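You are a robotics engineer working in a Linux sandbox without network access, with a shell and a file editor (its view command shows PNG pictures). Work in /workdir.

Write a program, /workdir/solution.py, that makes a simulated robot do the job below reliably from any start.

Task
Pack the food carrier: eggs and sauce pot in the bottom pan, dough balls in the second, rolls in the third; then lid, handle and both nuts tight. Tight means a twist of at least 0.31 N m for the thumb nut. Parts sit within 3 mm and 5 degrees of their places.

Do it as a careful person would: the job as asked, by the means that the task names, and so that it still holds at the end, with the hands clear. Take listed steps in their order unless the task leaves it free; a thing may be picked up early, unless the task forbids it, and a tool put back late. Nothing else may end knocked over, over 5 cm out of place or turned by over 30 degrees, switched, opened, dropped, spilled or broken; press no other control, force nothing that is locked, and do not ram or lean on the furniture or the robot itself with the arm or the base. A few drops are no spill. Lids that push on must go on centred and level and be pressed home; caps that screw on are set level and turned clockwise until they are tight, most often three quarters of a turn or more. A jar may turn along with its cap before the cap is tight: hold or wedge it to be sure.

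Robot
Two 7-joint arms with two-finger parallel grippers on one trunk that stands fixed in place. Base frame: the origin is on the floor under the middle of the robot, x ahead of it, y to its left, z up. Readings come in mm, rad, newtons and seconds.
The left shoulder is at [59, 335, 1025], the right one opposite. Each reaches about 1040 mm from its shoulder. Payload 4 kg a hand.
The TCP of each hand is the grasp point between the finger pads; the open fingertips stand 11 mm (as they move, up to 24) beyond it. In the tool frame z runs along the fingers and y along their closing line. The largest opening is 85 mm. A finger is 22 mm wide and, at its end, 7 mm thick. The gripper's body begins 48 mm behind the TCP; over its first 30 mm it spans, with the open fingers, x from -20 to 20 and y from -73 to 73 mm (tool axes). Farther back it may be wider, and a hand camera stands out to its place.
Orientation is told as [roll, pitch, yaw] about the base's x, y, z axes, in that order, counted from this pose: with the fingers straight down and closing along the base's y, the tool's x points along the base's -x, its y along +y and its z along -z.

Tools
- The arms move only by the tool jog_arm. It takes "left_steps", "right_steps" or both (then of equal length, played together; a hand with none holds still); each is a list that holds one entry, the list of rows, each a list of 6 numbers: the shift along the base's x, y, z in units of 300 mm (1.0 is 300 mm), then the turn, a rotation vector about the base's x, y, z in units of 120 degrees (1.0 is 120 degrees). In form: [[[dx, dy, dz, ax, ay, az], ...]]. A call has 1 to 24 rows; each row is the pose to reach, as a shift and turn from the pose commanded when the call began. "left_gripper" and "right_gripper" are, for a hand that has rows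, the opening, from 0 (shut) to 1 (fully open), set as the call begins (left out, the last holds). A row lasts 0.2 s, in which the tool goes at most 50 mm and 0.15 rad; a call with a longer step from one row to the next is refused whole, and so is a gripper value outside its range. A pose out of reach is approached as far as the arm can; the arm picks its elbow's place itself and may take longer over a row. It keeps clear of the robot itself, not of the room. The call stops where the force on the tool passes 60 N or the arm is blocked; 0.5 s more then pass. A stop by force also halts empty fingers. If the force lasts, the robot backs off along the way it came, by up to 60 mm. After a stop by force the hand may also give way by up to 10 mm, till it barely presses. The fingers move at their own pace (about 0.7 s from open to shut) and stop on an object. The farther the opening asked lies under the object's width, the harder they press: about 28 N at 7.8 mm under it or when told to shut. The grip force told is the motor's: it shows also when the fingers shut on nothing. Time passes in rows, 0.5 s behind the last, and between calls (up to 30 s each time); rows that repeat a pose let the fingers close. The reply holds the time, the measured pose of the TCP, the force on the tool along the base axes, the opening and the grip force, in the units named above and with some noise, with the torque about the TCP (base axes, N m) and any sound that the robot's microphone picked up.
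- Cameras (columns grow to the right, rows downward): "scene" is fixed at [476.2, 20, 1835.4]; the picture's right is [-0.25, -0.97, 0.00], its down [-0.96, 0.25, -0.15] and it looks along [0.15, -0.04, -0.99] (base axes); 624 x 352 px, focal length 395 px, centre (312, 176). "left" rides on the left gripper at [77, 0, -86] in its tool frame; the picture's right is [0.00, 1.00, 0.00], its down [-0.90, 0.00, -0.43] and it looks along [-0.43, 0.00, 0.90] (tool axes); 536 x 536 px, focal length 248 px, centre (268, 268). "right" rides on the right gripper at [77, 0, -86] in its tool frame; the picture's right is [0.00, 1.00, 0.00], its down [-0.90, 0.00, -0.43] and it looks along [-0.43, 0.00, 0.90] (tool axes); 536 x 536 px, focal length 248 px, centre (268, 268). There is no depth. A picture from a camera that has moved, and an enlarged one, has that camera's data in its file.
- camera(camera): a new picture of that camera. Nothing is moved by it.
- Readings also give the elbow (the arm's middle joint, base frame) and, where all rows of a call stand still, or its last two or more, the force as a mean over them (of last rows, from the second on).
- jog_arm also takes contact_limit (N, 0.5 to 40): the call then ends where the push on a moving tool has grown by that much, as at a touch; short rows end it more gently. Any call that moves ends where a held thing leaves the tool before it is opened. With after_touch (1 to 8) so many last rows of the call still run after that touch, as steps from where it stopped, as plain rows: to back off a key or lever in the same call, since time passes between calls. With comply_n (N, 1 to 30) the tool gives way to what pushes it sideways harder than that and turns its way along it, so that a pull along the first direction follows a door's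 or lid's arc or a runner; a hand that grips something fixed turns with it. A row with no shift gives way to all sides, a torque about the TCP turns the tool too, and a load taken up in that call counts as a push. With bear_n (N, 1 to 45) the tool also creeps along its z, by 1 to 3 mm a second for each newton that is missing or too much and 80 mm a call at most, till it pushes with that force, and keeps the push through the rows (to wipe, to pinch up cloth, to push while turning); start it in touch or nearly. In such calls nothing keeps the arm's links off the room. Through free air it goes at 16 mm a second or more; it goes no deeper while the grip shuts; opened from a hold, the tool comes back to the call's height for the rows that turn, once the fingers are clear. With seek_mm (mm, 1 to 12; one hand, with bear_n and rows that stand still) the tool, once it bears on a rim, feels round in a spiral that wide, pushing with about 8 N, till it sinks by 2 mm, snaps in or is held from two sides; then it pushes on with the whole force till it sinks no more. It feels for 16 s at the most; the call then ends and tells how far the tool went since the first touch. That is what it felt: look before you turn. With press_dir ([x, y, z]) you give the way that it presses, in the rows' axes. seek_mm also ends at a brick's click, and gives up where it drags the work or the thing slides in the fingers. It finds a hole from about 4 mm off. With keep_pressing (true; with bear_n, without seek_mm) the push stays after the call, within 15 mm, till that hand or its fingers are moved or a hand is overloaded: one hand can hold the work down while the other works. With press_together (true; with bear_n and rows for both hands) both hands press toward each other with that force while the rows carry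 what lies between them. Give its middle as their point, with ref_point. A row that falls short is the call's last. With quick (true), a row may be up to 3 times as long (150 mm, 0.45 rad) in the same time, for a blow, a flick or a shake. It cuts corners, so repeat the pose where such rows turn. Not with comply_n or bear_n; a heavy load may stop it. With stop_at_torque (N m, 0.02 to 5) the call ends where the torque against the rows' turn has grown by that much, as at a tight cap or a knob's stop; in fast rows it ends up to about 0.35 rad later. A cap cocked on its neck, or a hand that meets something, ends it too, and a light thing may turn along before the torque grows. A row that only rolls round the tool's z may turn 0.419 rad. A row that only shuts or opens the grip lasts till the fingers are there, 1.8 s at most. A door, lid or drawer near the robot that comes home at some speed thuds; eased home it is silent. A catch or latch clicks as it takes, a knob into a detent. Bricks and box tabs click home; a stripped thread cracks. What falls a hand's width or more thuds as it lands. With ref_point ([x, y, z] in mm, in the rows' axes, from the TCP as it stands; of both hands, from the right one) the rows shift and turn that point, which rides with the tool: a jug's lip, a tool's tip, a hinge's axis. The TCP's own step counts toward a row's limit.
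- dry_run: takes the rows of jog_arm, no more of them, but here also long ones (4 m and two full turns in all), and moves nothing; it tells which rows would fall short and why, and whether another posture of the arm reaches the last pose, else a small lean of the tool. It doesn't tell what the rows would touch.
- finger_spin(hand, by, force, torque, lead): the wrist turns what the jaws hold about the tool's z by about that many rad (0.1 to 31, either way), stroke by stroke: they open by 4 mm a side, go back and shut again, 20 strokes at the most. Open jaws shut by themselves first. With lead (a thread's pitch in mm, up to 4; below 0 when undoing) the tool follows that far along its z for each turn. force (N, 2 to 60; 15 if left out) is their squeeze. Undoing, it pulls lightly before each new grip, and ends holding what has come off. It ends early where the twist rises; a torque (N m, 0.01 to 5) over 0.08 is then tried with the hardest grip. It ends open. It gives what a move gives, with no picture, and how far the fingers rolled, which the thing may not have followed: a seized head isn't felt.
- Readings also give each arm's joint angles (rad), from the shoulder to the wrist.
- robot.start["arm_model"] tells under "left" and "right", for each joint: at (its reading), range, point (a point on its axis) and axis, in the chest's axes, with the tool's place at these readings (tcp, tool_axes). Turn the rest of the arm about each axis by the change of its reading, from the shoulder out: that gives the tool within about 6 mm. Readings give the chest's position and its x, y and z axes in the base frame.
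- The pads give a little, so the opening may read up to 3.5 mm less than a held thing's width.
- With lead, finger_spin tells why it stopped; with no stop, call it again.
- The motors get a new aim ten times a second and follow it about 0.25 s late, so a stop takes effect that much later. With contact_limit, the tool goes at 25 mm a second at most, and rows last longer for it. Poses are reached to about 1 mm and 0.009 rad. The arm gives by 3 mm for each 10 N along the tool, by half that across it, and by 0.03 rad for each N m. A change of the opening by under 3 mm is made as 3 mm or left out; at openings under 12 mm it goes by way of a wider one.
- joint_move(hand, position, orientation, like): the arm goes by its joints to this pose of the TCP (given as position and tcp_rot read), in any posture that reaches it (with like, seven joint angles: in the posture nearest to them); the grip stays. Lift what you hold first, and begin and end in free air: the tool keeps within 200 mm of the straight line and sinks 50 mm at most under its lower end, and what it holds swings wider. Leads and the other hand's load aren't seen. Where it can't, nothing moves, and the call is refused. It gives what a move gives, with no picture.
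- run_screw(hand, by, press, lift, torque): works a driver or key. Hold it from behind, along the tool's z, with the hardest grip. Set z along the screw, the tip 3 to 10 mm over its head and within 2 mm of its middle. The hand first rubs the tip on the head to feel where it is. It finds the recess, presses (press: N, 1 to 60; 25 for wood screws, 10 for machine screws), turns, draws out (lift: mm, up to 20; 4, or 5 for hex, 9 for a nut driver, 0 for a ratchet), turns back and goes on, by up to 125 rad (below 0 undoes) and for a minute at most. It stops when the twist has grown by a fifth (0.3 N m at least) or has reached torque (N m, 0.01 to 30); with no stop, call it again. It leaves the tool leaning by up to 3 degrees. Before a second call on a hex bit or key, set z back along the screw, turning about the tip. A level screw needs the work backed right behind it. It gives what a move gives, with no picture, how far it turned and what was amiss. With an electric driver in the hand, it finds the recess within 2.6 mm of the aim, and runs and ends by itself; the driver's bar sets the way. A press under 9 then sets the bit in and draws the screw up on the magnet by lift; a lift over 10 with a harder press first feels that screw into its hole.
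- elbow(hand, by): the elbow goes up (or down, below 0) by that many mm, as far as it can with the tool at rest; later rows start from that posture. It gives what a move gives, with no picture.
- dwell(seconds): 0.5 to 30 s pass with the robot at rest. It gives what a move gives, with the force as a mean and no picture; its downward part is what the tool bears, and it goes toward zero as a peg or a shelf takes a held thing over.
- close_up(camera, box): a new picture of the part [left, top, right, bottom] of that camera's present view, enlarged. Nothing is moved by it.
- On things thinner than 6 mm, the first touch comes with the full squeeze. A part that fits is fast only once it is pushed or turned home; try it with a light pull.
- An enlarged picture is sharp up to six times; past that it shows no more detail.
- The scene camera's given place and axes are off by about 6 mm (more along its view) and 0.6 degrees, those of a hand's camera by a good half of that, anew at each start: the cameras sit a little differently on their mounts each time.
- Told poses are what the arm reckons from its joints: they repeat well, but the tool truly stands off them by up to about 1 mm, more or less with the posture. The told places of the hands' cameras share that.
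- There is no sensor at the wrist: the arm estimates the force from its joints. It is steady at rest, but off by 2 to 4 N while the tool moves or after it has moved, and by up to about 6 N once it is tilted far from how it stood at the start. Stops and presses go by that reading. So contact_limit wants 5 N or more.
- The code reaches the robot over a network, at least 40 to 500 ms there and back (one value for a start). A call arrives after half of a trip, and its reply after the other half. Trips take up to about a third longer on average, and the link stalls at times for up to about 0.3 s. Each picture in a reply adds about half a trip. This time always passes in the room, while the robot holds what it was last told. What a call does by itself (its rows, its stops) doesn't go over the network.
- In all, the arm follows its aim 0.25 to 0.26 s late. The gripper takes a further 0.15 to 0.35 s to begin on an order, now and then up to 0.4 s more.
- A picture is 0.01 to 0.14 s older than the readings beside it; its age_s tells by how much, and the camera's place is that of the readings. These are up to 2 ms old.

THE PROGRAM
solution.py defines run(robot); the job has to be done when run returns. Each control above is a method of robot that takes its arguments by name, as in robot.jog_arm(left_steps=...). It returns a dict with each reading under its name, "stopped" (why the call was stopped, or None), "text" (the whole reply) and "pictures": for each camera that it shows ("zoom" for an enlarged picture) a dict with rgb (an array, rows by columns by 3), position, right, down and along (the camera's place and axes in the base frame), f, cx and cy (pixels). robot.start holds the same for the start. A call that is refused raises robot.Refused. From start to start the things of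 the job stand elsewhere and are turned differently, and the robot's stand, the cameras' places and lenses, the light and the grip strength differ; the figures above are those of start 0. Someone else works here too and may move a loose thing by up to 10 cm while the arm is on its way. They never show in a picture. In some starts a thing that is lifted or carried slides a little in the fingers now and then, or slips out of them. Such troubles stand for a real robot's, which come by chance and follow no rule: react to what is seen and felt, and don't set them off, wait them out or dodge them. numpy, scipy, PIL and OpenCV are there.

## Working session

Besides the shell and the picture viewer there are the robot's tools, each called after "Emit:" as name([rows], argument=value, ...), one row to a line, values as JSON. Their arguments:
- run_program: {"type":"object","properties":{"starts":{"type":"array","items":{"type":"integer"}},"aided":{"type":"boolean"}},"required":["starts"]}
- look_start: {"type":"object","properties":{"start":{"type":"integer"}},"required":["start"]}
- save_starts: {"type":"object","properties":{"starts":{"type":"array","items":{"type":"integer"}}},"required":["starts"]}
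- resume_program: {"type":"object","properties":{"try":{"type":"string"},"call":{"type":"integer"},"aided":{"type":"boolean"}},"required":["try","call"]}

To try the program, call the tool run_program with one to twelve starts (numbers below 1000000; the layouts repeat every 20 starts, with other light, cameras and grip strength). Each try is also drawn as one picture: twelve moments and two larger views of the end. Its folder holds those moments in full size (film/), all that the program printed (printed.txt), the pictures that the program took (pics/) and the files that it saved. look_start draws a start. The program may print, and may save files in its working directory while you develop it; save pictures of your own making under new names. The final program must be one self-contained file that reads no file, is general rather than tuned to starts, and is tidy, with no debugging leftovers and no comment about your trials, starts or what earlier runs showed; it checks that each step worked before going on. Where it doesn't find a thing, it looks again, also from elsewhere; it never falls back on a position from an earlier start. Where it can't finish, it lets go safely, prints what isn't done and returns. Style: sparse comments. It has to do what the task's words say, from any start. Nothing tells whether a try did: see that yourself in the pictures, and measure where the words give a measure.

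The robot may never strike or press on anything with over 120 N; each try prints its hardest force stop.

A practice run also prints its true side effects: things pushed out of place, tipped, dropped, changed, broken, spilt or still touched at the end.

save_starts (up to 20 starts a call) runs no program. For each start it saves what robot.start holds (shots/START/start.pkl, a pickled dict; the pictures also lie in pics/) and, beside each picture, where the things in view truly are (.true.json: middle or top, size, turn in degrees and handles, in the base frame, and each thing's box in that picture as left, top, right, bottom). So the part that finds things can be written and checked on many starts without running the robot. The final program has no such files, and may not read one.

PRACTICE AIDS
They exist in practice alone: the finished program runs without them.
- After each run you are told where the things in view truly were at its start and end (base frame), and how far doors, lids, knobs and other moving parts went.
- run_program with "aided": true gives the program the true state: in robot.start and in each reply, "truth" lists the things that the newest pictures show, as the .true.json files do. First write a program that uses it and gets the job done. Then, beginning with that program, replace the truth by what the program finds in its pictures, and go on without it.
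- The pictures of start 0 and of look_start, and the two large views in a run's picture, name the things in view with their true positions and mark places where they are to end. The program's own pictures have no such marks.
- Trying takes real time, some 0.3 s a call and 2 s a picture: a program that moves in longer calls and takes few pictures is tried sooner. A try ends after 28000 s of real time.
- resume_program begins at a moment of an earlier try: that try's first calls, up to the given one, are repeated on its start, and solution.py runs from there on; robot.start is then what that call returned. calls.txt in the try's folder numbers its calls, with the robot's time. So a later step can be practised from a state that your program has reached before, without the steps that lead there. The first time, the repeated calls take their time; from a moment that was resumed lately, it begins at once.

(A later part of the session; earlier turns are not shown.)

```bash
cd /workdir; cat dev/src/p4*
```

```text
# ---------------------------------------------------------------- outlines
# An outline is an array of short strokes, each a point and a point just ahead of it.

def strokes(points, closed=False):
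    ahead = np.roll(points, -1, 0) - points
    pairs = np.stack([points + ahead / 2, points + ahead * 0.51], 1)
    return pairs if closed else pairs[:-1]


def circle(radius, z, count, x=0.0):
    points = ring(radius, 0, count)
    return np.stack([points, points + np.cross(UP, points) * 0.001], 1) + [x, 0, z]


def polygon(corners, step):
    return np.vstack([strokes(line(a, b, step)) for a, b in zip(corners, np.roll(corners, -1, 0))])


def flanks(a, b, radius, eye, step):
    side = np.cross(np.subtract(b, a), eye - a)
    return np.vstack([strokes(line(a, b, step)) + k * radius * side / norm(side) for k in (-1, 1)])


def silhouette(points, eye, count=40):
    """The outline of the convex body round the points."""
    sight = points.mean(0) - eye
    side = np.cross(sight, [0, 1, 0])
    local = (points - eye) @ np.stack([side, np.cross(sight, side) / norm(sight), sight], 1)
    flat = (local[:, :2] / local[:, 2:]).astype(np.float32)
    order = cv2.convexHull(flat, returnPoints=False)[:, 0]
    order = np.r_[order, order[0]]
    length = np.r_[0, np.cumsum(norm(np.diff(flat[order], axis=0), axis=1))]
    steps = np.linspace(0, length[-1], count, endpoint=False)
    return strokes(np.stack([np.interp(steps, length, c) for c in points[order].T], 1), closed=True)


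def unhidden(outline, eye, radius, top, centre=(0, 0)):
    """The part of an outline that an upright cylinder leaves in sight."""
    start = outline[:, 0]
    ray = (eye - start) * np.clip((top - start[:, 2]) / (eye[2] - start[:, 2]), 0, 1)[:, None]
    start, ray = start[:, :2] - centre, ray[:, :2]
    share = np.clip(-(start * ray).sum(1) / ((ray * ray).sum(1) + 1e-9), 0, 1)
    return outline[(norm(start + share[:, None] * ray, axis=1) > radius) | (outline[:, 0, 2] >= top)]


def lump(half_length, half_width, height, squareness):
    """Points on a rounded body."""
    points = np.vstack([ring(np.cos(a), np.sin(a), 48) for a in np.radians(np.arange(-60, 90, 10))])
    points /= norm(points, squareness, axis=1)[:, None]
    return (points + UP) * [half_length, half_width, height / 2]


NUT_CORNERS = 15.15 * way(np.arange(15, 360, 30))
BODIES = {'egg': lump(*FOOD['egg'], 2), 'ball': lump(21, 21, 35, 2), 'roll': lump(35.5, 27, 34, 2.7),
          'pot': ring(21, 38), 'nut': np.vstack([NUT_CORNERS + 4.5 * UP, NUT_CORNERS + NUT_HEIGHT * UP])}
KNOB = lump(12, 12, 11, 2) + 17 * UP
PLATE = np.vstack([circle(45, 6, 48)[k * 12:k * 12 + 13] + [x, y, 0]
                   for k, (x, y) in enumerate([(53, 27), (-53, 27), (-53, -27), (53, -27)])]
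                  + [strokes(line((-53, y, 6), (53, y, 6), 8)) for y in (-72, 72)]
                  + [strokes(line((x, -27, 6), (x, 27, 6), 8)) for x in (-98, 98)])


def pan_outline(eye):
    ears = np.vstack([circle(r, EAR_TOP, n, x) for r, n in ((13.2, 24), (4.7, 16)) for x in (-ROD, ROD)])
    ears = unhidden(ears, eye, 71.5, PAN_HEIGHT)
    if eye[2] > PAN_HEIGHT + 195:
        return np.vstack([circle(RIM, PAN_HEIGHT, 72), ears])
    # From near by, the rim's inner edge and the floor's edge stand out.
    floor = circle(68, 7, 72)
    crossing = floor[:, 0] + (eye - floor[:, 0]) * (PAN_HEIGHT - 7) / (eye[2] - 7)
    return np.vstack([circle(68.8, PAN_HEIGHT, 96), ears, floor[norm(crossing[:, :2], axis=1) < 64]])


def lid_outline(eye):
    return np.vstack([circle(LID_RIM, LID_LIP + 1, 72), silhouette(KNOB, eye, 20)])


def handle_outline(eye):
    bar = polygon(np.array([(-97, -12, BAR_TOP), (97, -12, BAR_TOP), (97, 12, BAR_TOP), (-97, 12, BAR_TOP)]), 4)
    bar = np.vstack([bar] + [circle(5, BAR_TOP, 16, x) for x in (-ROD, ROD)])
    # Where the sight lines cross the height of the tube.
    crossing = bar[:, 0] + (eye - bar[:, 0]) * (TUBE - BAR_TOP) / (eye[2] - BAR_TOP)
    covered = (abs(crossing[:, 0]) < 46) & (abs(crossing[:, 1]) < 9)
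    return np.vstack([bar[~covered], flanks((-28, 0, TUBE), (28, 0, TUBE), 6.6, eye, 3)])


def nut_outline(eye):
    return np.vstack([silhouette(BODIES['nut'], eye, 48), circle(4.1, NUT_HEIGHT, 16)])


def top_rim(stage):
    """Radius and height of the carrier's top rim, with so many of pans, lid and handle on it."""
    return (RIM, rim_height(stage)) if stage < 3 else (LID_RIM, LID_SEAT + LID_LIP + 1)


def carrier_outline(stage, eye):
    radius, rim = top_rim(stage)
    if stage == 4:
        lid = circle(radius, rim, 72)
        return np.vstack([lid[abs(lid[:, 0, 1]) > 25], handle_outline(eye - HANDLE_SEAT * UP) + HANDLE_SEAT * UP])
    rods = [flanks((x, 0, max(20, rim - 10)), (x, 0, ROD_TIP - 2), 3.6, eye, 4) for x in (-ROD, ROD)]
    return np.vstack([circle(radius, rim, 72), unhidden(np.vstack([PLATE, *rods]), eye, 72, rim)])


def tip_outline(rods, eye):
    parts = []
    for x in rods:
        body = np.vstack([ring(3.1, ROD_TIP, centre=(x, 0)), ring(4, ROD_TIP - 1.5, centre=(x, 0)),
                          ring(4, ROD_TIP - 16, centre=(x, 0))])
        outer = silhouette(body, eye, 50)
        parts += [outer[outer[:, 0, 2] > ROD_TIP - 14], circle(3.1, ROD_TIP, 24, x)]
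    return np.vstack(parts)


OUTLINES = {'pan': pan_outline, 'lid': lid_outline, 'handle': handle_outline, 'nut': nut_outline,
            **{kind: partial(silhouette, BODIES[kind]) for kind in FOOD}}


# ---------------------------------------------------------------- fitting outlines to pictures

def match(view, outline, poses, width, warm=False):
    """How well the outline lies on edges at each pose (up to 1), and the share of it that is in sight."""
    uv, ahead = (view.pixels(carried(poses, outline[:, k])) for k in (0, 1))
    nx, ny = np.moveaxis(across(uv, ahead), -1, 0)
    field = sample(view.field(warm, width), uv)
    if not warm:
        nx, ny = nx * nx - ny * ny, 2 * nx * ny
    share = field[..., 2].mean(-1)
    return (field[..., 0] * nx + field[..., 1] * ny).mean(-1) / np.maximum(share, 0.3), share


def seen_outline(view, shape, T):
    return shape(carried(inv(T), [view.place])[0])


def search(view, shape, T, reach, step, turns=(0,), warm=False, focus=(0, 0, 0)):
    """The best match among poses shifted by up to reach on the level and turned."""
    span = np.arange(-(reach // step), reach // step + 1) * step
    shifts = np.array([(x, y, 0) for x, y in product(span, span)])
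    width = 0.7 * step * view.scale(carried(T, [focus])[0])
    best = -1, T
    for turn in turns:
        turned = pose(T[:3, 3], rot('z', turn) @ T[:3, :3])
        poses = shifted(np.tile(turned, (len(shifts), 1, 1)), shifts)
        score = match(view, seen_outline(view, shape, turned), poses, width, warm)[0]
        best = max(best, (score.max(), poses[score.argmax()]), key=lambda b: b[0])
    return best[1]


def nearest_edges(view, outline, T, reach, warm):
    """For the outline's points in sight: the points, their normals and the edges found along these."""
    uv, ahead = (view.pixels(carried(T, outline[:, k])) for k in (0, 1))
    normals = across(uv, ahead)
    reach = max(reach * view.scale(carried(T, outline[:, 0]).mean(0)), 1.5)
    offsets = np.linspace(-reach, reach, int(5 * reach) | 1)
    scan = uv[:, None] + normals[:, None] * offsets[:, None]
    side = across(0 * normals, normals)[:, None] * view.zoom ** 0.5
    change = CONTRAST * np.mean([sample(view.tones, scan + k * side - 0.7 * normals[:, None])
                                 - sample(view.tones, scan + k * side + 0.7 * normals[:, None]) for k in (-1, 0, 1)], 0)
    profiles = change[..., 1] if warm else norm(change, axis=-1)
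    offset, strength = peak(profiles * np.exp(-0.5 * (offsets / reach) ** 2), offsets)
    ok = (sample(view.free, scan).min(1) > 0.99) & (strength > 0.03) & (abs(offset) < reach)
    return outline[ok, 0], normals[ok], (uv + normals * offset[:, None])[ok]


def fit(views, shape, start, spread, reaches=(2.5, 1.5, 1.0), warm=False, frame=None):
    """The pose near start that puts the outline on edges. Spread: the doubt in shift and turn, in frame."""
    spread = np.array(spread, float) * np.repeat([1, np.pi / 180], 3)
    free = np.diag(spread)[spread > 0]
    frame = pose(start[:3, 3]) if frame is None else frame
    local = inv(frame) @ start
    doubts = [1.5 * view.scale(start[:3, 3]) if warm else 0.6 * view.zoom ** 0.3 for view in views]

    def moved(x):
        d = x @ free
        return frame @ pose(d[:3], Rotation.from_rotvec(d[3:]).as_matrix()) @ local

    def misfits(x, edges):
        T = moved(x)
        return np.concatenate([((view.pixels(carried(T, points)) - found) * normals).sum(1) / doubt
                               for view, doubt, (points, normals, found) in zip(views, doubts, edges)])

    x, unit = np.zeros(len(free)), np.eye(len(free))
    for reach in reaches:
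        edges = [nearest_edges(v, seen_outline(v, shape, moved(x)), moved(x), reach, warm) for v in views]
        slopes = np.stack([misfits(x + 0.01 * e, edges) - misfits(x, edges) for e in unit], 1) / 0.01
        for softness in (3, 1.5, 1, 1):
            r = misfits(x, edges)
            weighted = slopes.T / (1 + (r / softness) ** 2)
            x = x - np.linalg.solve(weighted @ slopes + unit, weighted @ r + x)
    return moved(x)


def quality(view, shape, T, warm=False):
    return match(view, seen_outline(view, shape, T), T, (1.3 if warm else 0.7) * view.scale(T[:3, 3]), warm)


# ---------------------------------------------------------------- finding things

# Bounds of redness and of yellowness.
COLOURS = {'egg': (0.03, 0.21, -0.12, 0.2), 'pot': (0.28, 2, -0.5, 0.1), 'ball': (0.18, 0.5, 0.05, 1.1),
           'roll': (0.045, 0.25, 0.14, 0.7), 'nut': (-0.2, 0.2, 0.05, 1.3)}
TURNS = {'egg': range(-90, 90, 15), 'roll': range(-90, 90, 12), 'nut': range(-15, 15, 6),
         'pan': range(-90, 90, 3), 'handle': range(-12, 13, 3)}
GOOD_MATCH = 0.5
CELL = 4.0
TABLE = np.stack(np.meshgrid(np.arange(460, 950, CELL), np.arange(-700, 700, CELL), [0.0]), -1)[:, :, 0]


def has_colour(kind, colour):
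    red, yellow = np.moveaxis(colour, -1, 0)
    a, b, c, d = COLOURS[kind]
    brass = yellow - 3 * red > 0.2
    return (a < red) & (red < b) & (c < yellow) & (yellow < d) & (brass == (kind == 'nut'))


def locate(view, kind, T, reach, turns=(0,)):
    """How well a thing of that kind matches within reach of T, and its pose there."""
    shape, warm = OUTLINES[kind], kind in FOOD
    T = search(view, shape, T, reach, 2 if reach < 10 else 3, turns, warm)
    T = fit([view], shape, T, (5, 5, 0, 0, 0, 10 * (kind in TURNS)), (4, 3, 3) if warm else (2.5, 1.5, 1), warm)
    score, share = quality(view, shape, T, warm)
    if warm:
        inside = np.vstack([ring(k, 0, 12) for k in (0.4, 0.7)]) * FOOD[kind] + BODIES[kind][:, 2].mean() * UP
        inside = carried(T, inside)
        score *= (has_colour(kind, view.colour(inside)) | ~view.sees(inside)).mean() > 0.55
    return score * (share > 0.35), T


def refit(thing, view):
    """The thing's pose, if it is still about where it was."""
    score, T = locate(view, thing.kind, thing.pose, 6, TURNS['nut'] if thing.kind == 'nut' else (0,))
    return T if score > GOOD_MATCH else None


def in_plain_view(view, thing, things):
    points = carried(thing.pose, seen_outline(view, OUTLINES[thing.kind], thing.pose))
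    clear = points[view.sees(points[:, 0])]
    for other in things:
        if other is not thing and other.kind in WALLS:
            clear = unhidden(clear, view.place, 72, other.place[2] + WALLS[other.kind], other.place[:2])
    sight = view.place - thing.place
    return len(clear) > (0.8 if thing.kind in BODIES else 0.5) * len(points) and norm(sight[:2]) < 0.9 * sight[2]


def summits(scores, places, least, apart, most=6):
    """The places of the highest scores."""
    scores, found = scores.copy(), []
    while scores.max() > least and len(found) < most:
        found.append(places.reshape(-1, 3)[scores.argmax()])
        scores[norm(places - found[-1], axis=-1) < apart] = -1
    return found


def round_things(view, radius, z):
    """Scores for a level circle round each place of the table."""
    places = TABLE[view.sees(TABLE + z * UP)]
    poses = shifted(np.tile(pose(z * UP), (len(places), 1, 1)), places)
    width = 0.7 * CELL * view.f / (view.place[2] - z)
    score, share = match(view, circle(radius, 0, 24), poses, width)
    return score * np.minimum(share / 0.75, 1), places


def guesses(view, kind, places, allowed=True):
    """Poses where a thing of that kind may stand, among a grid of places."""
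    level = places[0, 0, 2]
    if kind in ('pan', 'lid'):
        radius, height = (RIM, PAN_HEIGHT) if kind == 'pan' else (LID_RIM, LID_LIP)
        scores, places = round_things(view, radius, level + height)
        return [pose(p + level * UP) for p in summits(scores, places, 0.35, 40)]
    if kind == 'handle':
        tube = places + TUBE * UP
        light, seen = sample(view.tones, view.pixels(tube))[..., 0], view.sees(tube)
        count, labels = cv2.connectedComponents(((light < np.median(light[seen]) - 0.55) & seen).astype(np.uint8))
        blobs = [b for b in (places[labels == i] for i in range(1, count)) if 400 < len(b) * CELL ** 2 < 4000]
        return [upright(b.mean(0), heading(np.linalg.svd(b - b.mean(0), False)[2][0])) for b in blobs]
    middle = places + BODIES[kind][:, 2].mean() * UP
    scores = blur((has_colour(kind, view.colour(middle)) & view.sees(middle) & allowed).astype(np.float32),
                  0.6 * SOLIDS[kind][0][2] / CELL)
    return [pose(p) for p in summits(scores, places, 0.35, 1.6 * SOLIDS[kind][0][2])]


def distinct(found, others=()):
    """Of scored things, the best that do not stand in each other's place."""
    kept = []
    for score, thing in sorted(found, key=lambda f: -f[0]):
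        middle = (thing.place + 2 * UP)[None]
        if score > GOOD_MATCH and all(t.distance(middle)[0] > 7 and norm((t.place - thing.place)[:2]) > 30
                                      for t in [*kept, *others]):
            kept.append(thing)
    return kept


def on_board(view, thing):
    around = ring(np.abs(thing.hull()[:, 1]).max() + 18, 0, 24) + thing.place
    return (norm(view.colour(around) * CONTRAST[1:], axis=1) < 0.17).mean() > 0.2


def find_things(views, kinds, level, others):
    """Things of these kinds that stand on the board, besides the others."""
    found = []
    for view, kind in product(views, kinds):
        for T in guesses(view, kind, TABLE + level * UP):
            if all(norm(T[:3, 3] - t.place) > (60 if t.kind in WALLS else 20) for t in others):
                score, T = locate(view, kind, T, {'handle': 18, 'pan': 4}.get(kind, 6), TURNS.get(kind, (0,)))
                thing = Thing(kind, T)
                if in_plain_view(view, thing, others) and on_board(view, thing):
                    found.append((score, thing))
    return distinct(found, others)


def find_packed_food(view, floor, kinds):
    span = np.arange(-68, 69, CELL)
    places = np.stack(np.meshgrid(span, span, [0.0]), -1)[:, :, 0] + floor[:3, 3]
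    found = []
    for kind in set(kinds):
        for T in guesses(view, kind, places, norm(places - floor[:3, 3], axis=-1) < 63):
            score, T = locate(view, kind, T, 9, TURNS.get(kind, (0,)))
            if norm(T[:3, 3] - floor[:3, 3]) < 53:
                found.append((score, Thing(kind, T)))
    return distinct(found)


# ---------------------------------------------------------------- measuring the carrier and its parts

def spot_carrier(views, stage, levels):
    """Looks for the carrier all over the table."""
    shape, top, rims = partial(carrier_outline, stage), top_rim(stage), []
    for view, level in product(views, levels):
        scores, places = round_things(view, top[0], level + top[1])
        rims += [(scores[(places == p).all(1)][0], view, p + level * UP) for p in summits(scores, places, 0.3, 40, 3)]
    best = GOOD_MATCH, None
    spread = (5, 5, 10 * (len(levels) > 1), 0, 0)
    for _, view, place in sorted(rims, key=lambda r: -r[0])[:12]:
        T = fit([view], lambda eye: circle(*top, 72), pose(place), (*spread, 0), (4, 3, 2))
        T = fit([view], shape, search(view, shape, T, 3, 3, range(-90, 90, 2)), (*spread, 5))
        best = max(best, (quality(view, shape, T)[0], T), key=lambda b: b[0])
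    return None if best[1] is None else fit(views, shape, best[1], (*spread, 5), (4, 3, 2, 1.5))


def find_carrier(view, carrier, stage, afresh):
    """The carrier's pose. While its rim stays about in place, it is taken not to have turned."""
    shape = partial(carrier_outline, stage)
    T = fit([view], shape, search(view, shape, carrier.pose, 6, 2), (5, 5, 0, 0, 0, 0))
    if afresh or quality(view, shape, T)[0] < GOOD_MATCH:
        T = spot_carrier([view], stage, [carrier.place[2]])
    if T is None:
        raise Trouble('the carrier is not to be seen')
    return upright(T[:3, 3], carrier.yaw + wrap(heading(T[:3, 0]) - carrier.yaw, 180))


def board_tint(view, carrier):
    around = carried(carrier.pose, np.vstack([ring(r, 0, 90) for r in range(115, 200, 10)]))
    colours = view.colour(around[view.sees(around)]) + view.tint
    alike = norm((colours[:, None] - colours) * CONTRAST[1:], axis=2) < 0.1
    warm = colours[:, 1] > np.percentile(colours[:, 1], 40)
    return np.median(colours[alike[(alike.sum(1) * warm).argmax()]], 0)


def find_rods(views, carrier):
    """The carrier's pose from enlarged pictures of its two rod tips, if they show."""
    shapes = [partial(tip_outline, [x]) for x in (-ROD, ROD)]
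    best = 0.25, None
    for turn in (0, -4, 4, -8, 8):
        start, tips = carrier.pose @ upright((0, 0, 0), turn), []
        for view, shape, x in zip(views, shapes, (-ROD, ROD)):
            tips.append(carried(search(view, shape, start, 4, 0.4, focus=(x, 0, ROD_TIP)), [(x, 0, 0)])[0])
        T = upright(np.mean(tips, 0), heading(tips[1] - tips[0]))
        T = fit(views, partial(tip_outline, (-ROD, ROD)), T, (3, 3, 3, 0, 0, 2), (1.5, 1, 0.6, 0.4))
        score = min(match(view, seen_outline(view, shape, T), T, 2)[0] for view, shape in zip(views, shapes))
        best = max(best, (score - 0.01 * abs(turn), T), key=lambda b: b[0])
    return best[1]


def fit_held(views, kind, held, tool):
    """The pose of the load in the fingers, where it may have turned or slid."""
    shape, view = OUTLINES[kind], views[-1]
    moves = np.array(list(product(range(-6, 7, 2), range(-6, 7, 3), range(-12, 13, 2))))
    slips = np.array([tool @ pose((x, 0, z), rot('y', angle)) @ inv(tool) @ held for x, z, angle in moves])
    scores = match(view, seen_outline(view, shape, held), slips, 1.2 * view.scale(held[:3, 3]))[0]
    starts = [slips[(scores - 0.004 * norm(moves, axis=1)).argmax()]]
    starts += [upright(tool[:3, 3], turn) @ shifted(held, -tool[:3, 3]) for turn in (-1, 0, 1)]
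    spread = (3, 0.15, 3, 0.4, 2, 0.7) if kind == 'pan' else (3, 0.4, 3, 1, 2, 1.5)
    fits = [fit(views, shape, T, spread, (2.5, 1.5, 1, 0.7), frame=tool) for T in starts]
    scores = [np.mean([match(v, seen_outline(v, shape, T), T, v.zoom ** 0.5)[0] for v in views]) for T in fits]
    if max(scores) < GOOD_MATCH:
        raise Trouble(f'the {kind} is not to be seen in the fingers')
    return fits[np.argmax(scores)]


def fills_grip(view, kind, held):
    """Whether soft food is seen where the fingers should hold it."""
    outline = carried(held, seen_outline(view, OUTLINES[kind], held)[:, 0])
    inside = 0.8 * outline + 0.2 * outline.mean(0)
    return (view.colour(inside[view.sees(inside)])[:, 0] > 0.6 * COLOURS[kind][0]).mean() > 0.88


def fit_nut(view, T):
    T = search(view, nut_outline, T, 6, 1.5, focus=NUT_HEIGHT * UP)
    T = fit([view], nut_outline, T, (3, 3, 1, 0, 0, 0), (2, 1.2))
    T = search(view, nut_outline, T, 0, 0.3, range(-15, 15, 2), focus=NUT_HEIGHT * UP)
    T = fit([view], nut_outline, T, (3, 3, 1, 0, 0, 10), (0.8, 0.5, 0.4), frame=T @ pose(NUT_HEIGHT * UP))
    if quality(view, nut_outline, T)[0] < GOOD_MATCH:
        raise Trouble('the nut is not to be seen')
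    return T


def is_seated(view, kind, seat):
    T = fit([view], OUTLINES[kind], seat, (3, 3, 3, 2, 2, 3 * (kind != 'lid')), (4, 2.5, 1.5, 1))
    off = difference(seat, T)
    return quality(view, OUTLINES[kind], T)[0] > GOOD_MATCH and norm(off[:3]) < 4.5 and norm(off[3:]) < np.radians(4)
```

```bash
cd /workdir; cat dev/src/p5*; cat dev/src/d_log.py
```

```text
# ---------------------------------------------------------------- the hands

WRIST = 309.5
SPAN = 724.0
ARM_POSTURE = [-0.2, 0.8, -0.6, 1.3, 0.5, 1.2, -0.4]
LOOKING_DOWN = 25.5
# Openings to reach round a thing, to hold it and to let it go.
GAPS = {'egg': (62, 36, 47), 'pot': (62, 36, 47), 'ball': (64, 40.7, 47), 'roll': (85, 60, 72),
        'pan': (24, 0, 24), 'lid': (45, 0, 45), 'handle': (30, 0, 30), 'nut': (44, 0, 38)}


class Hand:
    def __init__(self, robot, side):
        self.robot, self.side = robot, side
        start = robot.start
        self.shoulder = np.add(start['chest position'], start['arm_model'][side]['point'][1])
        self.station = pose((540, 0.8 * self.shoulder[1], 1010), aim(180, LOOKING_DOWN))
        self.mount = camera_mount(start['pictures'][side])
        self.load, self.grip, self.asked = None, None, 85.0
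        self.offsets, self.tint = [], np.zeros(2)
        self.read(start)
        self.tool_pose(start['pictures'][side])

    def read(self, reply):
        get = lambda name: reply[f'{self.side}_{name}']
        self.pose = pose(get('position'), Rotation.from_euler('xyz', get('tcp_rot')).as_matrix() @ DOWN)
        self.gap, self.squeeze = get('finger_gap'), get('grip_force')
        self.force, self.moment = np.array(get('ft_force'), float), np.array(get('moment'), float)
        return reply['stopped']

    @property
    def place(self):
        return self.pose[:3, 3]

    @property
    def held(self):
        """The pose of the load."""
        return self.pose @ inv(self.grip)

    def tool_pose(self, picture):
        """The tool's pose at a picture, less the steady offset of the camera's told place."""
        T = pose(picture['position'], np.array([picture[k] for k in ('right', 'down', 'along')]).T) @ inv(CAMERA)
        self.offsets.append(T[:3, 3] - self.place)
        return shifted(T, -np.median(self.offsets, 0))

    def look(self, at=None, zoom=1):
        if at is None:
            picture = self.robot.camera(camera=self.side)['pictures'][self.side]
        else:
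            local = carried(inv(self.pose @ self.mount), [at])[0]
            half = MIDDLE / zoom
            u, v = np.clip(MIDDLE + FOCAL * local[:2] / local[2], half, 2 * MIDDLE - half)
            box = [float(x) for x in (u - half, v - half, u + half, v + half)]
            picture = self.robot.close_up(camera=self.side, box=box)['pictures']['zoom']
        return View(picture, self.tool_pose(picture), self.mount, self.gap, self.tint)

    def see_load(self):
        """Measures how the load sits in the fingers."""
        kind, held = self.load.kind, self.held
        if kind == 'nut':
            seen = fit_nut(self.look(held[:3, 3] + NUT_HEIGHT * UP, 3), held)
            seen = seen @ upright((0, 0, 0), heading((inv(seen) @ held)[:, 0]))
        elif kind == 'lid':
            seen = fit_held([self.look()], kind, held, self.pose)
        else:
            holes = carried(held, [(x, 0, HOLE_TOP[kind]) for x in (-ROD, ROD)])
            far = holes[carried(inv(self.pose), holes)[:, 0].argmax()]
            seen = fit_held([self.look(far, 3), self.look()], kind, held, self.pose)
        self.grip = inv(seen) @ self.pose

    def spare_reach(self, T):
        wrist = T[..., :3, 3] - WRIST * T[..., :3, 2]
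        return np.where(T[..., 1, 1] < 0.1, SPAN - norm(wrist - self.shoulder, axis=-1), -SPAN)

    def reaches(self, T):
        return self.spare_reach(T) > 0

    def bearing(self, place):
        """The heading from a place to this arm's shoulder."""
        return heading(self.shoulder - place) % 360

    def points(self, gap=None):
        """Points on the hand and what it holds, in the tool frame."""
        points = hand_points(self.gap if gap is None else gap)
        return np.vstack([points, carried(inv(self.grip), self.load.hull())]) if self.load else points

    def unfold(self):
        """Turns the hand round, so that its camera faces the work."""
        T = pose(self.station[:3, 3], aim(180, 5))
        self.read(self.robot.joint_move(hand=self.side, position=T[:3, 3].tolist(), like=ARM_POSTURE,
                                        orientation=Rotation.from_matrix(T[:3, :3] @ DOWN).as_euler('xyz').tolist()))

    def jog(self, rows, gap=None, **options):
        scale = np.repeat([300, np.radians(120)], 3)
        options[f'{self.side}_steps'] = [(np.array(rows) / scale).tolist()]
        if gap is not None:
            self.asked = gap
            options[f'{self.side}_gripper'] = float(np.clip(gap / 85, 0, 1))
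        return self.read(self.robot.jog_arm(**options))

    def set_gap(self, gap):
        self.jog([np.zeros(6)], gap)

    def pinch(self, gap):
        """Closes on something soft and waits till the fingers are at rest. Returns their force."""
        self.set_gap(gap)
        forces = []
        for _ in range(12):
            before = self.gap
            at_rest = not self.jog(np.zeros((3, 6))) and abs(self.gap - before) < 0.7 and self.squeeze < 6
            forces = forces + [self.squeeze] if at_rest else []
            if len(forces) == 2:
                return np.mean(forces)
        return 0.0

    def take(self, kind):
        """Closes the fingers, on soft food no further than it needs. Returns whether they hold."""
        wide, shut, _ = GAPS[kind]
        if kind not in SOFT:
            self.set_gap(shut)
            return self.holds()
        for gap in shut - np.array([0, 0.8, 1.6, 2.6, 4, 5.5, 7]):
            if self.pinch(gap) > 0.5:
                return True
            self.set_gap(wide)
        return False

    def holds(self):
        if self.asked < 20:
            return self.gap > 2
        if self.squeeze < 0.5 and self.load and self.load.kind in SOFT:
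            return fills_grip(self.look(), self.load.kind, self.held)
        return self.squeeze >= 0.5

    def follow(self, path, gap=None, step=45.0, rest=0, **options):
        """Moves through the poses. Returns False where a touch ended the move."""
        for _ in range(12):
            todo = divided([self.pose] + list(path), step)
            rows = [difference(self.pose, T) for T in (todo + todo[-1:] * rest)[:24]]
            stop = self.jog(rows, gap, **options)
            gap = None
            if self.load and not self.holds():
                raise Trouble(f'the {self.load.kind} slipped out')
            if stop and 'held thing' not in stop:
                return False
            if not stop and len(todo) <= 24:
                return True
            nearest = np.argmin([apart(self.pose, T) for T in todo])
            path = todo[min(nearest + 1, len(todo) - 1):]
        return False

    def move(self, *path, **options):
        if not self.follow(path, **options):
            raise Trouble(f'the {self.side} hand met something')

    def settle(self, T, within=0.3):
        """Comes down to a pose from just above, so that the joints' friction acts as on the way on."""
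        for _ in range(4):
            self.move(shifted(T, 6 * UP), T, step=3.5, rest=1)
            d = difference(self.pose, T)
            if norm(d[:2]) < within and norm(d[3:]) < within / 60:
                break

    def lower(self, by, limit=6.0, step=5.0):
        """Goes straight down. Returns False where it touched something first.
        The joints' friction can pass for a touch, so it has to come twice at one height."""
        goal, touch = shifted(self.pose, -by * UP), np.inf
        while not self.follow([goal], step=step, contact_limit=limit):
            if touch - self.place[2] < 3:
                return False
            touch = self.place[2]
        return True

    def rise(self, by, step=20.0):
        self.move(shifted(self.pose, by * UP), step=step)

    def back_off(self, by):
        self.move(self.pose @ pose(-by * UP), step=15)

    def swing(self, axis, angle, sink=0.0, **options):
        """Turns the hand about an upright axis. Returns the angle that a stop left undone."""
        count = int(np.ceil(abs(angle) / 7.6))
        start, before = shifted(self.pose, -axis), heading(self.pose[:3, 1])
        shares = np.minimum(np.arange(1, count + 2) / count, 1)
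        stop = self.jog([difference(start, upright(-sink * k * UP, angle * k) @ start) for k in shares], **options)
        if stop and 'torque' not in stop:
            raise Trouble(f'the {self.side} hand was stopped in its turn')
        return wrap(before + angle - heading(self.pose[:3, 1])) if stop else 0




# ---------------------------------------------------------------- development log
import pickle, sys, time, traceback
np.set_printoptions(suppress=True, linewidth=220, precision=1)
LOG, TRACE = [], open('trace.txt', 'w')
STATE = dict(calls=0, truth=None, reply=None, job=None)


def trace(*a):
    print(*a, file=TRACE, flush=True)


def callers():
    f, out = sys._getframe(2), []
    while f and f.f_code.co_name not in ('run', 'work', '_run'):
        if f.f_code.co_name not in ('attempt', '<listcomp>', '<genexpr>', 'jog', 'follow', 'move', 'call', '_look'):
            out.append(f.f_code.co_name)
        f = f.f_back
    return '/'.join(out[::-1])


class Spy:
    def __init__(self, robot):
        self._r, self.start, self.Refused = robot, robot.start, robot.Refused
        self.seen = {}

    def __getattr__(self, name):
        def call(**kw):
            r = getattr(self._r, name)(**kw)
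            STATE['calls'] += 1
            STATE['reply'] = r
            side = kw.get('hand') or kw.get('camera') or ('left' if 'left_steps' in kw else 'right')
            extra = [l for l in r['text'].split('\n') if any(w in l for w in ('reach', 'sound', 'heard', 'thud', 'click', 'crack'))]
            if name in ('camera', 'close_up'):
                T = r.get('truth')
                STATE['truth'] = (T if isinstance(T, list) else T['things']) if T is not None else None
                trace(STATE['calls'], r.get('time_s'), name, side, callers())
            else:
                trace(STATE['calls'], r['time_s'], name[:3], side[0], callers(), len(kw.get(side + '_steps', [[]])[0]), 'p', r[side + '_position'],
                      np.degrees(r[side + '_tcp_rot']), 'F', r[side + '_ft_force'], 'M', r[side + '_moment'], 'gap', r[side + '_finger_gap'], r[side + '_grip_force'],
                      'q', np.round(r[side + '_joint angles'], 1).tolist(), 'STOP ' + r['stopped'][:90] if r['stopped'] else '', extra or '')
            return r
        return call


_plain_look = Hand.look


def _look(self, at=None, zoom=1):
    view = _plain_look(self, at, zoom)
    view.truth, view.n = STATE['truth'], STATE['calls']
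    job = STATE['job']
    LOG.append(dict(n=STATE['calls'], tag=callers(), side=self.side, zoom=at is not None, pose=view.pose, mount=self.mount, f=view.f, middle=view.middle,
                    gap=self.gap, truth=view.truth, load=self.load and self.load.kind, grip=self.grip, tool=self.pose,
                    things=[(t.kind, t.pose.copy(), t.packed, t.lost) for t in job.things]))
    if len(LOG) % 20 == 0:
        pickle.dump(LOG, open('log.pkl', 'wb'))
    return view


Hand.look = _look
_plain_init = Job.__init__


def _init(self, robot):
    STATE['job'] = self
    _plain_init(self, robot)


Job.__init__ = _init
_plain_trouble = Trouble.__init__


def _trouble(self, text):
    trace('TROUBLE', text)
    _plain_trouble(self, f'{text} [call {STATE["calls"]}]')


Trouble.__init__ = _trouble
_run = run


def run(robot):
    try:
        _run(Spy(robot))
    except Exception:
        print(traceback.format_exc()[-900:])
    print('calls', STATE['calls'], 'time', STATE['reply'].get('time_s'), 'cpu', round(time.process_time()))
    pickle.dump(LOG, open('log.pkl', 'wb'))
```

```bash
cd /workdir; sed -n 1,340p dev/src/p6*
```

```text
# ---------------------------------------------------------------- grips

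KIT = {'carrier': 1, 'pan': 2, 'lid': 1, 'handle': 1, 'nut': 2, 'egg': 2, 'pot': 1, 'ball': 3, 'roll': 2}
MENU = [('pot', 'egg', 'egg'), ('ball', 'ball', 'ball'), ('roll', 'roll')]

# Turns that leave a thing the same to the fingers.
SYMMETRY = {'egg': 180, 'pot': 15, 'ball': 15, 'roll': 180, 'pan': 180, 'lid': 15, 'handle': 180, 'nut': 30}
# The hand's heading to the food's length, width, height of the pinch, its place on the pads, drop.
PINCH = {'egg': (0, 42, 21, (3, 6), 4), 'pot': (0, 42, 29, (3, 7), 1),
         'ball': (0, 40, 19, (3, 6), 8), 'roll': (90, 62, 17, (1, 6), 10)}
# How far above its seat a part may seem to stand.
PROUD = {'pan': 2.2, 'lid': 2.5, 'handle': 3.2}
STROKE = 75.0
TIGHT = 0.35
SPOTS = np.array([(x, y, 0) for x, y in product(range(-45, 46, 3), repeat=2) if np.hypot(x, y) < 47])
NEAR_MISSES = [(0, 0), *1.4 * way(np.array([0, 180, 60, 240, 120, 300]))[:, :2]]


def girth(kind):
    points = ring(1, 0, 24)
    points /= norm(points, 3 if kind == 'roll' else 2, axis=1)[:, None]
    return np.vstack([points, 0 * UP]) * FOOD[kind] + 20 * UP


def food_grip(kind, pitch):
    """A grip is the tool's pose in the frame of the thing."""
    yaw, width, height, (aside, deep), _ = PINCH[kind]
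    axes = aim(yaw, pitch)
    return pose(height * UP + axes @ [aside, 0, deep - fingertip(width)], axes)


def pan_grip(angle, yaw, pitch):
    roll = 0.8 * np.sign(wrap(angle - yaw))
    return pose(67.3 * way(angle) + 6.4 * way(yaw) + (PAN_HEIGHT + 4) * UP, aim(yaw, pitch, roll))


def lid_grip(yaw, pitch):
    return pose(22 * UP, aim(yaw, pitch)) @ pose(-15 * UP)


def handle_grip(yaw, pitch, roll):
    return pose(63 * UP, aim(yaw, pitch, roll)) @ pose(-12 * UP)


def nut_grip(yaw):
    return pose(7.5 * UP - 3 * way(yaw), aim(yaw, 30)) @ pose(-fingertip(29) * UP)


# ---------------------------------------------------------------- the job

class Job:
    def __init__(self, robot):
        self.hands = [Hand(robot, side) for side in ('left', 'right')]
        self.things = []
        self.todo = ['eggs and sauce pot', 'second pan', 'dough balls', 'third pan', 'rolls', 'lid', 'handle', 'nuts']

    # ------------------------------------------------------------ what is where

    def all(self, kind, packed=None):
        return [t for t in self.things if t.kind == kind and packed in (None, t.packed)]

    @property
    def carrier(self):
        return self.all('carrier')[0]

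    @property
    def tier(self):
        return len(self.all('pan', packed=True))

    @property
    def stage(self):
        return sum(len(self.all(kind, packed=True)) for kind in ('pan', 'lid', 'handle'))

    @property
    def level(self):
        return self.carrier.place[2]

    def on_carrier(self, x=0.0, y=0.0, z=0.0, yaw=0.0):
        return self.carrier.pose @ upright((x, y, z), yaw)

    def carrier_is_at(self, T):
        """Takes a new pose of the carrier, and with it of all that is packed."""
        change = T @ inv(self.carrier.pose)
        for thing in self.things:
            thing.pose = change @ thing.pose if thing.packed else at_height(thing.pose, T[2, 3])

    def see_carrier(self, view, afresh=False):
        self.carrier_is_at(find_carrier(view, self.carrier, self.stage, afresh))

    def note(self, *views):
        """Brings the loose things up to date with pictures."""
        for thing in self.things:
            plain = [v for v in views if not (thing.packed or thing.lost) and in_plain_view(v, thing, self.things)]
            if plain:
                T = refit(thing, min(plain, key=lambda v: norm(v.place - thing.place)))
                thing.pose, thing.lost = (thing.pose, True) if T is None else (T, False)
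        for new in find_things(views, self.missing(), self.level, [t for t in self.things if not t.lost]):
            lost = [t for t in self.all(new.kind) if t.lost]
            if lost:
                thing = min(lost, key=lambda t: norm(t.place - new.place))
                thing.pose, thing.lost = new.pose, False
            elif new.kind in self.missing():
                self.things.append(new)

    def missing(self):
        return [kind for kind in KIT if sum(not t.lost for t in self.all(kind)) < KIT[kind]]

    def note_carrier(self, views):
        """Finds the carrier for the first time, and by it the board's height and colour."""
        T = spot_carrier(views, 0, range(660, 780, 15))
        if T is not None:
            self.things.append(Thing('carrier', T))
            self.carrier.packed = True
            for hand, view in zip(self.hands, views):
                hand.tint = view.tint = board_tint(view, self.carrier)

    def survey(self):
        """Looks over the table, from further places while a part is missing."""
        for x, y in ((0, 0), (40, -130), (90, 60), (-70, 0), (20, 130)):
            for hand in self.hands:
                self.travel(hand, shifted(hand.station, (x, y * np.sign(hand.shoulder[1]), 0)), 85)
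            views = [hand.look() for hand in self.hands]
            if not self.things:
                self.note_carrier(views)
            if self.things:
                self.note(*views)
            if not self.missing():
                break
        if not self.things:
            raise Trouble('the carrier is not to be seen')

    def nearest_hand(self, place):
        return min(self.hands, key=lambda hand: norm(hand.shoulder - place))

    # ------------------------------------------------------------ getting about

    def room(self, hand, poses, gap=None, but=None):
        """How far the hand and its load stay from everything else at these poses."""
        others = [t for t in self.things if t is not hand.load and t is not but]
        return clearance(carried(np.asarray(poses), hand.points(gap)), others)

    def travel(self, hand, goal, gap=None):
        """Goes up, across and down by the shortest clear way."""
        if apart(hand.pose, goal) < 8:
            return hand.move(goal, gap=gap, rest=1)
        widest = max(hand.gap, gap or 0)
        front = np.zeros(3)
        if self.all('carrier'):
            front = self.carrier.pose[:3, 1] * -150 * np.sign(self.carrier.pose[0, 1])
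        routes = []
        for z in np.arange(min(hand.place[2], goal[2, 3]), 1110, 25):
            a, b = (at_height(T, max(z, T[2, 3])) for T in (hand.pose, goal))
            for via in ([], [shifted(a, front)], [shifted(b, front)], [shifted(a, front), shifted(b, front)]):
                route = [hand.pose, a, *via, b, goal]
                routes.append((sum(norm(p[:3, 3] - q[:3, 3]) for p, q in zip(route, route[1:])), route))
        best, chosen = min(1.0, self.room(hand, [hand.pose], widest)[0] - 0.5), None
        for _, route in sorted(routes, key=lambda r: r[0]):
            poses = np.array(route[1:2] + divided(route[1:-1], 12))
            spare = hand.spare_reach(poses[norm(poses[:, :3, 3] - hand.place, axis=1) > 20]).min(initial=0)
            room = min(self.room(hand, poses, widest).min(), spare + 19) if spare > -19 else best
            if room > best:
                best, chosen = room, route
            if room > 12:
                break
        if chosen is None:
            raise Trouble(f'no clear way for the {hand.side} hand')
        if hand.load:
            chosen = self.kept_low(hand, chosen)
        hand.move(*chosen[1:], gap=gap, step=30 if hand.load else 45, rest=1)

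    def kept_low(self, hand, route):
        """The route, with the load just above the loose things till it has to rise."""
        _, first, second, *rest = route
        poses = np.array([first] + divided([first, second], 12))
        tops = [t.place[2] + t.height for t in self.things if not t.packed and t is not hand.load
                and norm(poses[:, :2, 3] - t.place[:2], axis=1).min() < 250]
        lowest = carried(first, hand.points())[:, 2].min()
        drop = np.clip(lowest - max(tops, default=0) - 13, 0, first[2, 3] - hand.place[2])
        clear = np.cumprod([(self.room(hand, shifted(poses, -k * drop * UP)) > (25 if k < 1 else 12))
                            for k in (0.2, 0.4, 0.6, 0.8, 1)], 1).all(0)
        if drop < 20 or clear.sum() < 4:
            return route
        last = poses[clear.sum() - 2]
        return [hand.pose, shifted(first, -drop * UP), shifted(last, -drop * UP), last, second, *rest]

    def view_from_above(self, hand, place, height, back=30):
        """Brings the camera about that high over a place."""
        options = []
        for up, more, turn in product((0, 30, 60, 100, 150), range(0, 200, 20), (0, -20, 20)):
            yaw = np.clip(hand.bearing(place), 130, 230) + turn
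            camera = place + (height + up) * UP + (back + more) * way(yaw)
            axes = aim(yaw, LOOKING_DOWN)
            options.append((up + more + abs(turn), pose(camera - axes @ CAMERA[:3, 3], axes)))
        for _, T in sorted(options, key=lambda o: o[0]):
            if hand.spare_reach(T) > 3 and self.room(hand, [T])[0] > 13:
                return self.travel(hand, T)
        raise Trouble('no place to look from')

    def make_way(self, hand):
        for other in self.hands:
            if other is not hand and norm(other.place - other.station[:3, 3]) > 10:
                self.travel(other, other.station)

    # ------------------------------------------------------------ picking up

    def choose_grip(self, hand, thing, plans):
        """The first plan (goal, grip) that also suits the thing where it lies."""
        gap = GAPS[thing.kind][0]
        options = []
        for rank, (goal, grip) in enumerate(plans):
            poses = np.array([thing.pose @ upright((0, 0, 0), turn) @ grip
                              for turn in range(0, 360, SYMMETRY[thing.kind])])
            poses = poses[hand.reaches(poses) & hand.reaches(shifted(poses, 60 * UP))]
            if len(poses):
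                off = abs(wrap(heading(poses[:, :3, 1].T) - 90 - hand.bearing(thing.place)))
                room = self.room(hand, poses, gap, but=thing)
                options += zip(np.minimum(room, 7) - 0.01 * off - 0.15 * rank, room, poses, repeat(goal), repeat(grip))
        options = [o for o in options if o[1] > 0]
        if not options:
            raise Trouble(f'no way to take the {thing.kind}')
        return max(options, key=lambda o: o[0])[2:]

    def pick(self, hand, thing, plans):
        """Takes the thing, looking at it again on the way down. Returns the goal that goes with the grip."""
        wide = GAPS[thing.kind][0]
        for _ in range(6):
            if thing.lost:
                self.view_from_above(hand, thing.place, 330)
                self.note(hand.look())
            if thing.lost:
                raise Trouble(f'the {thing.kind} is gone')
            T = self.choose_grip(hand, thing, plans)[0]
            lowest = carried(T, hand_points(wide))[:, 2].min()
            self.travel(hand, shifted(T, max(self.level + 85 - lowest, 45) * UP), wide)
            was = thing.place
            self.note(hand.look())
            if thing.lost or norm(thing.place - was) > 12:
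                continue
            T, goal, grip = self.choose_grip(hand, thing, plans)
            self.travel(hand, shifted(T, (thing.place[2] + thing.height + 8 - lowest) * UP))
            again = refit(thing, hand.look())
            if again is None:
                thing.lost = True
                continue
            T = again @ inv(thing.pose) @ T
            thing.pose = again
            hand.move(at_height(T, hand.place[2]))
            if hand.lower(hand.place[2] - T[2, 3], limit=5):
                if hand.take(thing.kind):
                    hand.load, hand.grip = thing, grip
                    hand.rise(30, step=10)
                    return goal
                hand.set_gap(wide)
            hand.rise(60)
        raise Trouble(f'could not take the {thing.kind}')

    def let_go(self, hand, packed=True):
        thing, hand.load = hand.load, None
        thing.pose, thing.packed = hand.held, packed
        hand.set_gap(GAPS[thing.kind][2])
        return thing

    def next_loose(self, kind):
        if not any(not t.lost for t in self.all(kind, packed=False)):
            self.survey()
        loose = [t for t in self.all(kind, packed=False) if not t.lost]
        if not loose:
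            raise Trouble(f'no {kind} to be seen')
        return min(loose, key=lambda t: norm(t.place - self.carrier.place))

    # ------------------------------------------------------------ food

    def look_into_pan(self, hand):
        """Finds the carrier again, and the food in its top pan."""
        floor, found = floor_height(self.tier), []
        for viewer in sorted(self.hands, key=lambda other: other is not hand):
            self.make_way(viewer)
            self.view_from_above(viewer, self.on_carrier(z=floor)[:3, 3], 230)
            self.see_carrier(viewer.look())
            view = viewer.look(self.on_carrier(z=floor + 30)[:3, 3], 2)
            found = max(find_packed_food(view, self.on_carrier(z=floor), MENU[self.tier]), found, key=len)
            if len(found) >= len(self.packed_food()):
                break
        self.make_way(hand)
        for kind in set(MENU[self.tier]):
            here = [f for f in found if f.kind == kind]
            for thing in sorted(self.all(kind), key=lambda t: (not t.packed, not t.lost)):
                if here:
                    thing.pose, thing.packed, thing.lost = here.pop().pose, True, False
                elif thing.packed:
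                    thing.packed, thing.lost = False, True

    def room_in_pan(self, points, but=None):
        """How far each set of points stays from the top pan's wall and from what is packed."""
        floor = self.on_carrier(z=floor_height(self.tier))[:3, 3]
        packed = [t for t in self.things if t.packed and t is not but and t.place[2] + t.height > floor[2] + 10]
        to_wall = np.where(points[..., 2] < self.level + rim_height(self.tier),
                           68 - norm((points - floor)[..., :2], axis=-1), 99)
        return np.minimum(to_wall.min(-1), clearance(points, packed))

    def packed_food(self):
        return [t for t in self.things if t.packed and t.kind in MENU[self.tier]]

    def food_plans(self, hand, kind, least):
        """Places in the top pan with room for the food and the fingers, the best first."""
        turn, *_, drop = PINCH[kind]
        count = len(self.packed_food())
        middle = self.on_carrier(z=floor_height(self.tier))[:3, 3]
        above = (self.level + rim_height(self.tier) + 8 - middle[2] - drop) * UP
        bearing = hand.bearing(middle)
        wish = way(bearing + (0, -107, 93)[count] * np.sign(bearing - 180))
        enough = 3 if count < len(MENU[self.tier]) - 1 else 20
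        points = hand_points(GAPS[kind][2])
        points = points[points[:, 2] > -180]
        plans = []
        for yaw in bearing + np.arange(-50, 51, 10):
            goals = shifted(np.tile(upright(middle + drop * UP, yaw - turn), (len(SPOTS), 1, 1)), SPOTS)
            for_food = self.room_in_pan(carried(goals, girth(kind) - drop * UP))
            for pitch in (18, 22, 26, 30):
                grip = food_grip(kind, pitch)
                ok = (for_food > least) & hand.reaches(shifted(goals @ grip, above))
                if ok.any():
                    room = np.minimum(self.room_in_pan(carried(goals[ok] @ grip, points)), for_food[ok])
                    score = np.minimum(room, enough) + 0.1 * SPOTS[ok] @ wish - 0.01 * pitch - 99 * (room < least)
                    plans.append((score.max(), goals[ok][score.argmax()], grip))
        plans = sorted([p for p in plans if p[0] > -50], key=lambda p: -p[0])
        return [p[1:] for p in plans if p[0] > plans[0][0] - 2.5][:10]

    def pushes(self, hand, food):
        """Ways to push food aside with the shut fingers: the room won, where they begin and end."""
        points = hand_points(0)
        points = points[points[:, 2] > -100]
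        spots = (SPOTS + self.on_carrier(z=floor_height(self.tier) + 20)[:3, 3])[:, None]
        room = self.room_in_pan(spots, but=food)
        for angle in range(0, 360, 15):
            steps = np.arange(0, 80, 2.0)[:, None] * way(angle)
            free = self.room_in_pan(carried(food.pose, girth(food.kind)) + steps[:, None], but=food)
            far = steps[max(np.argmax(free < min(free[0], 5) - 0.5) - 1, 0)]
            won = np.minimum(room, food.distance(spots - far)[:, 0]).max()
            for turn, pitch in product((0, -15, 15, -30, 30), (24, 28, 32, 36)) if norm(far) > 6 else ():
```

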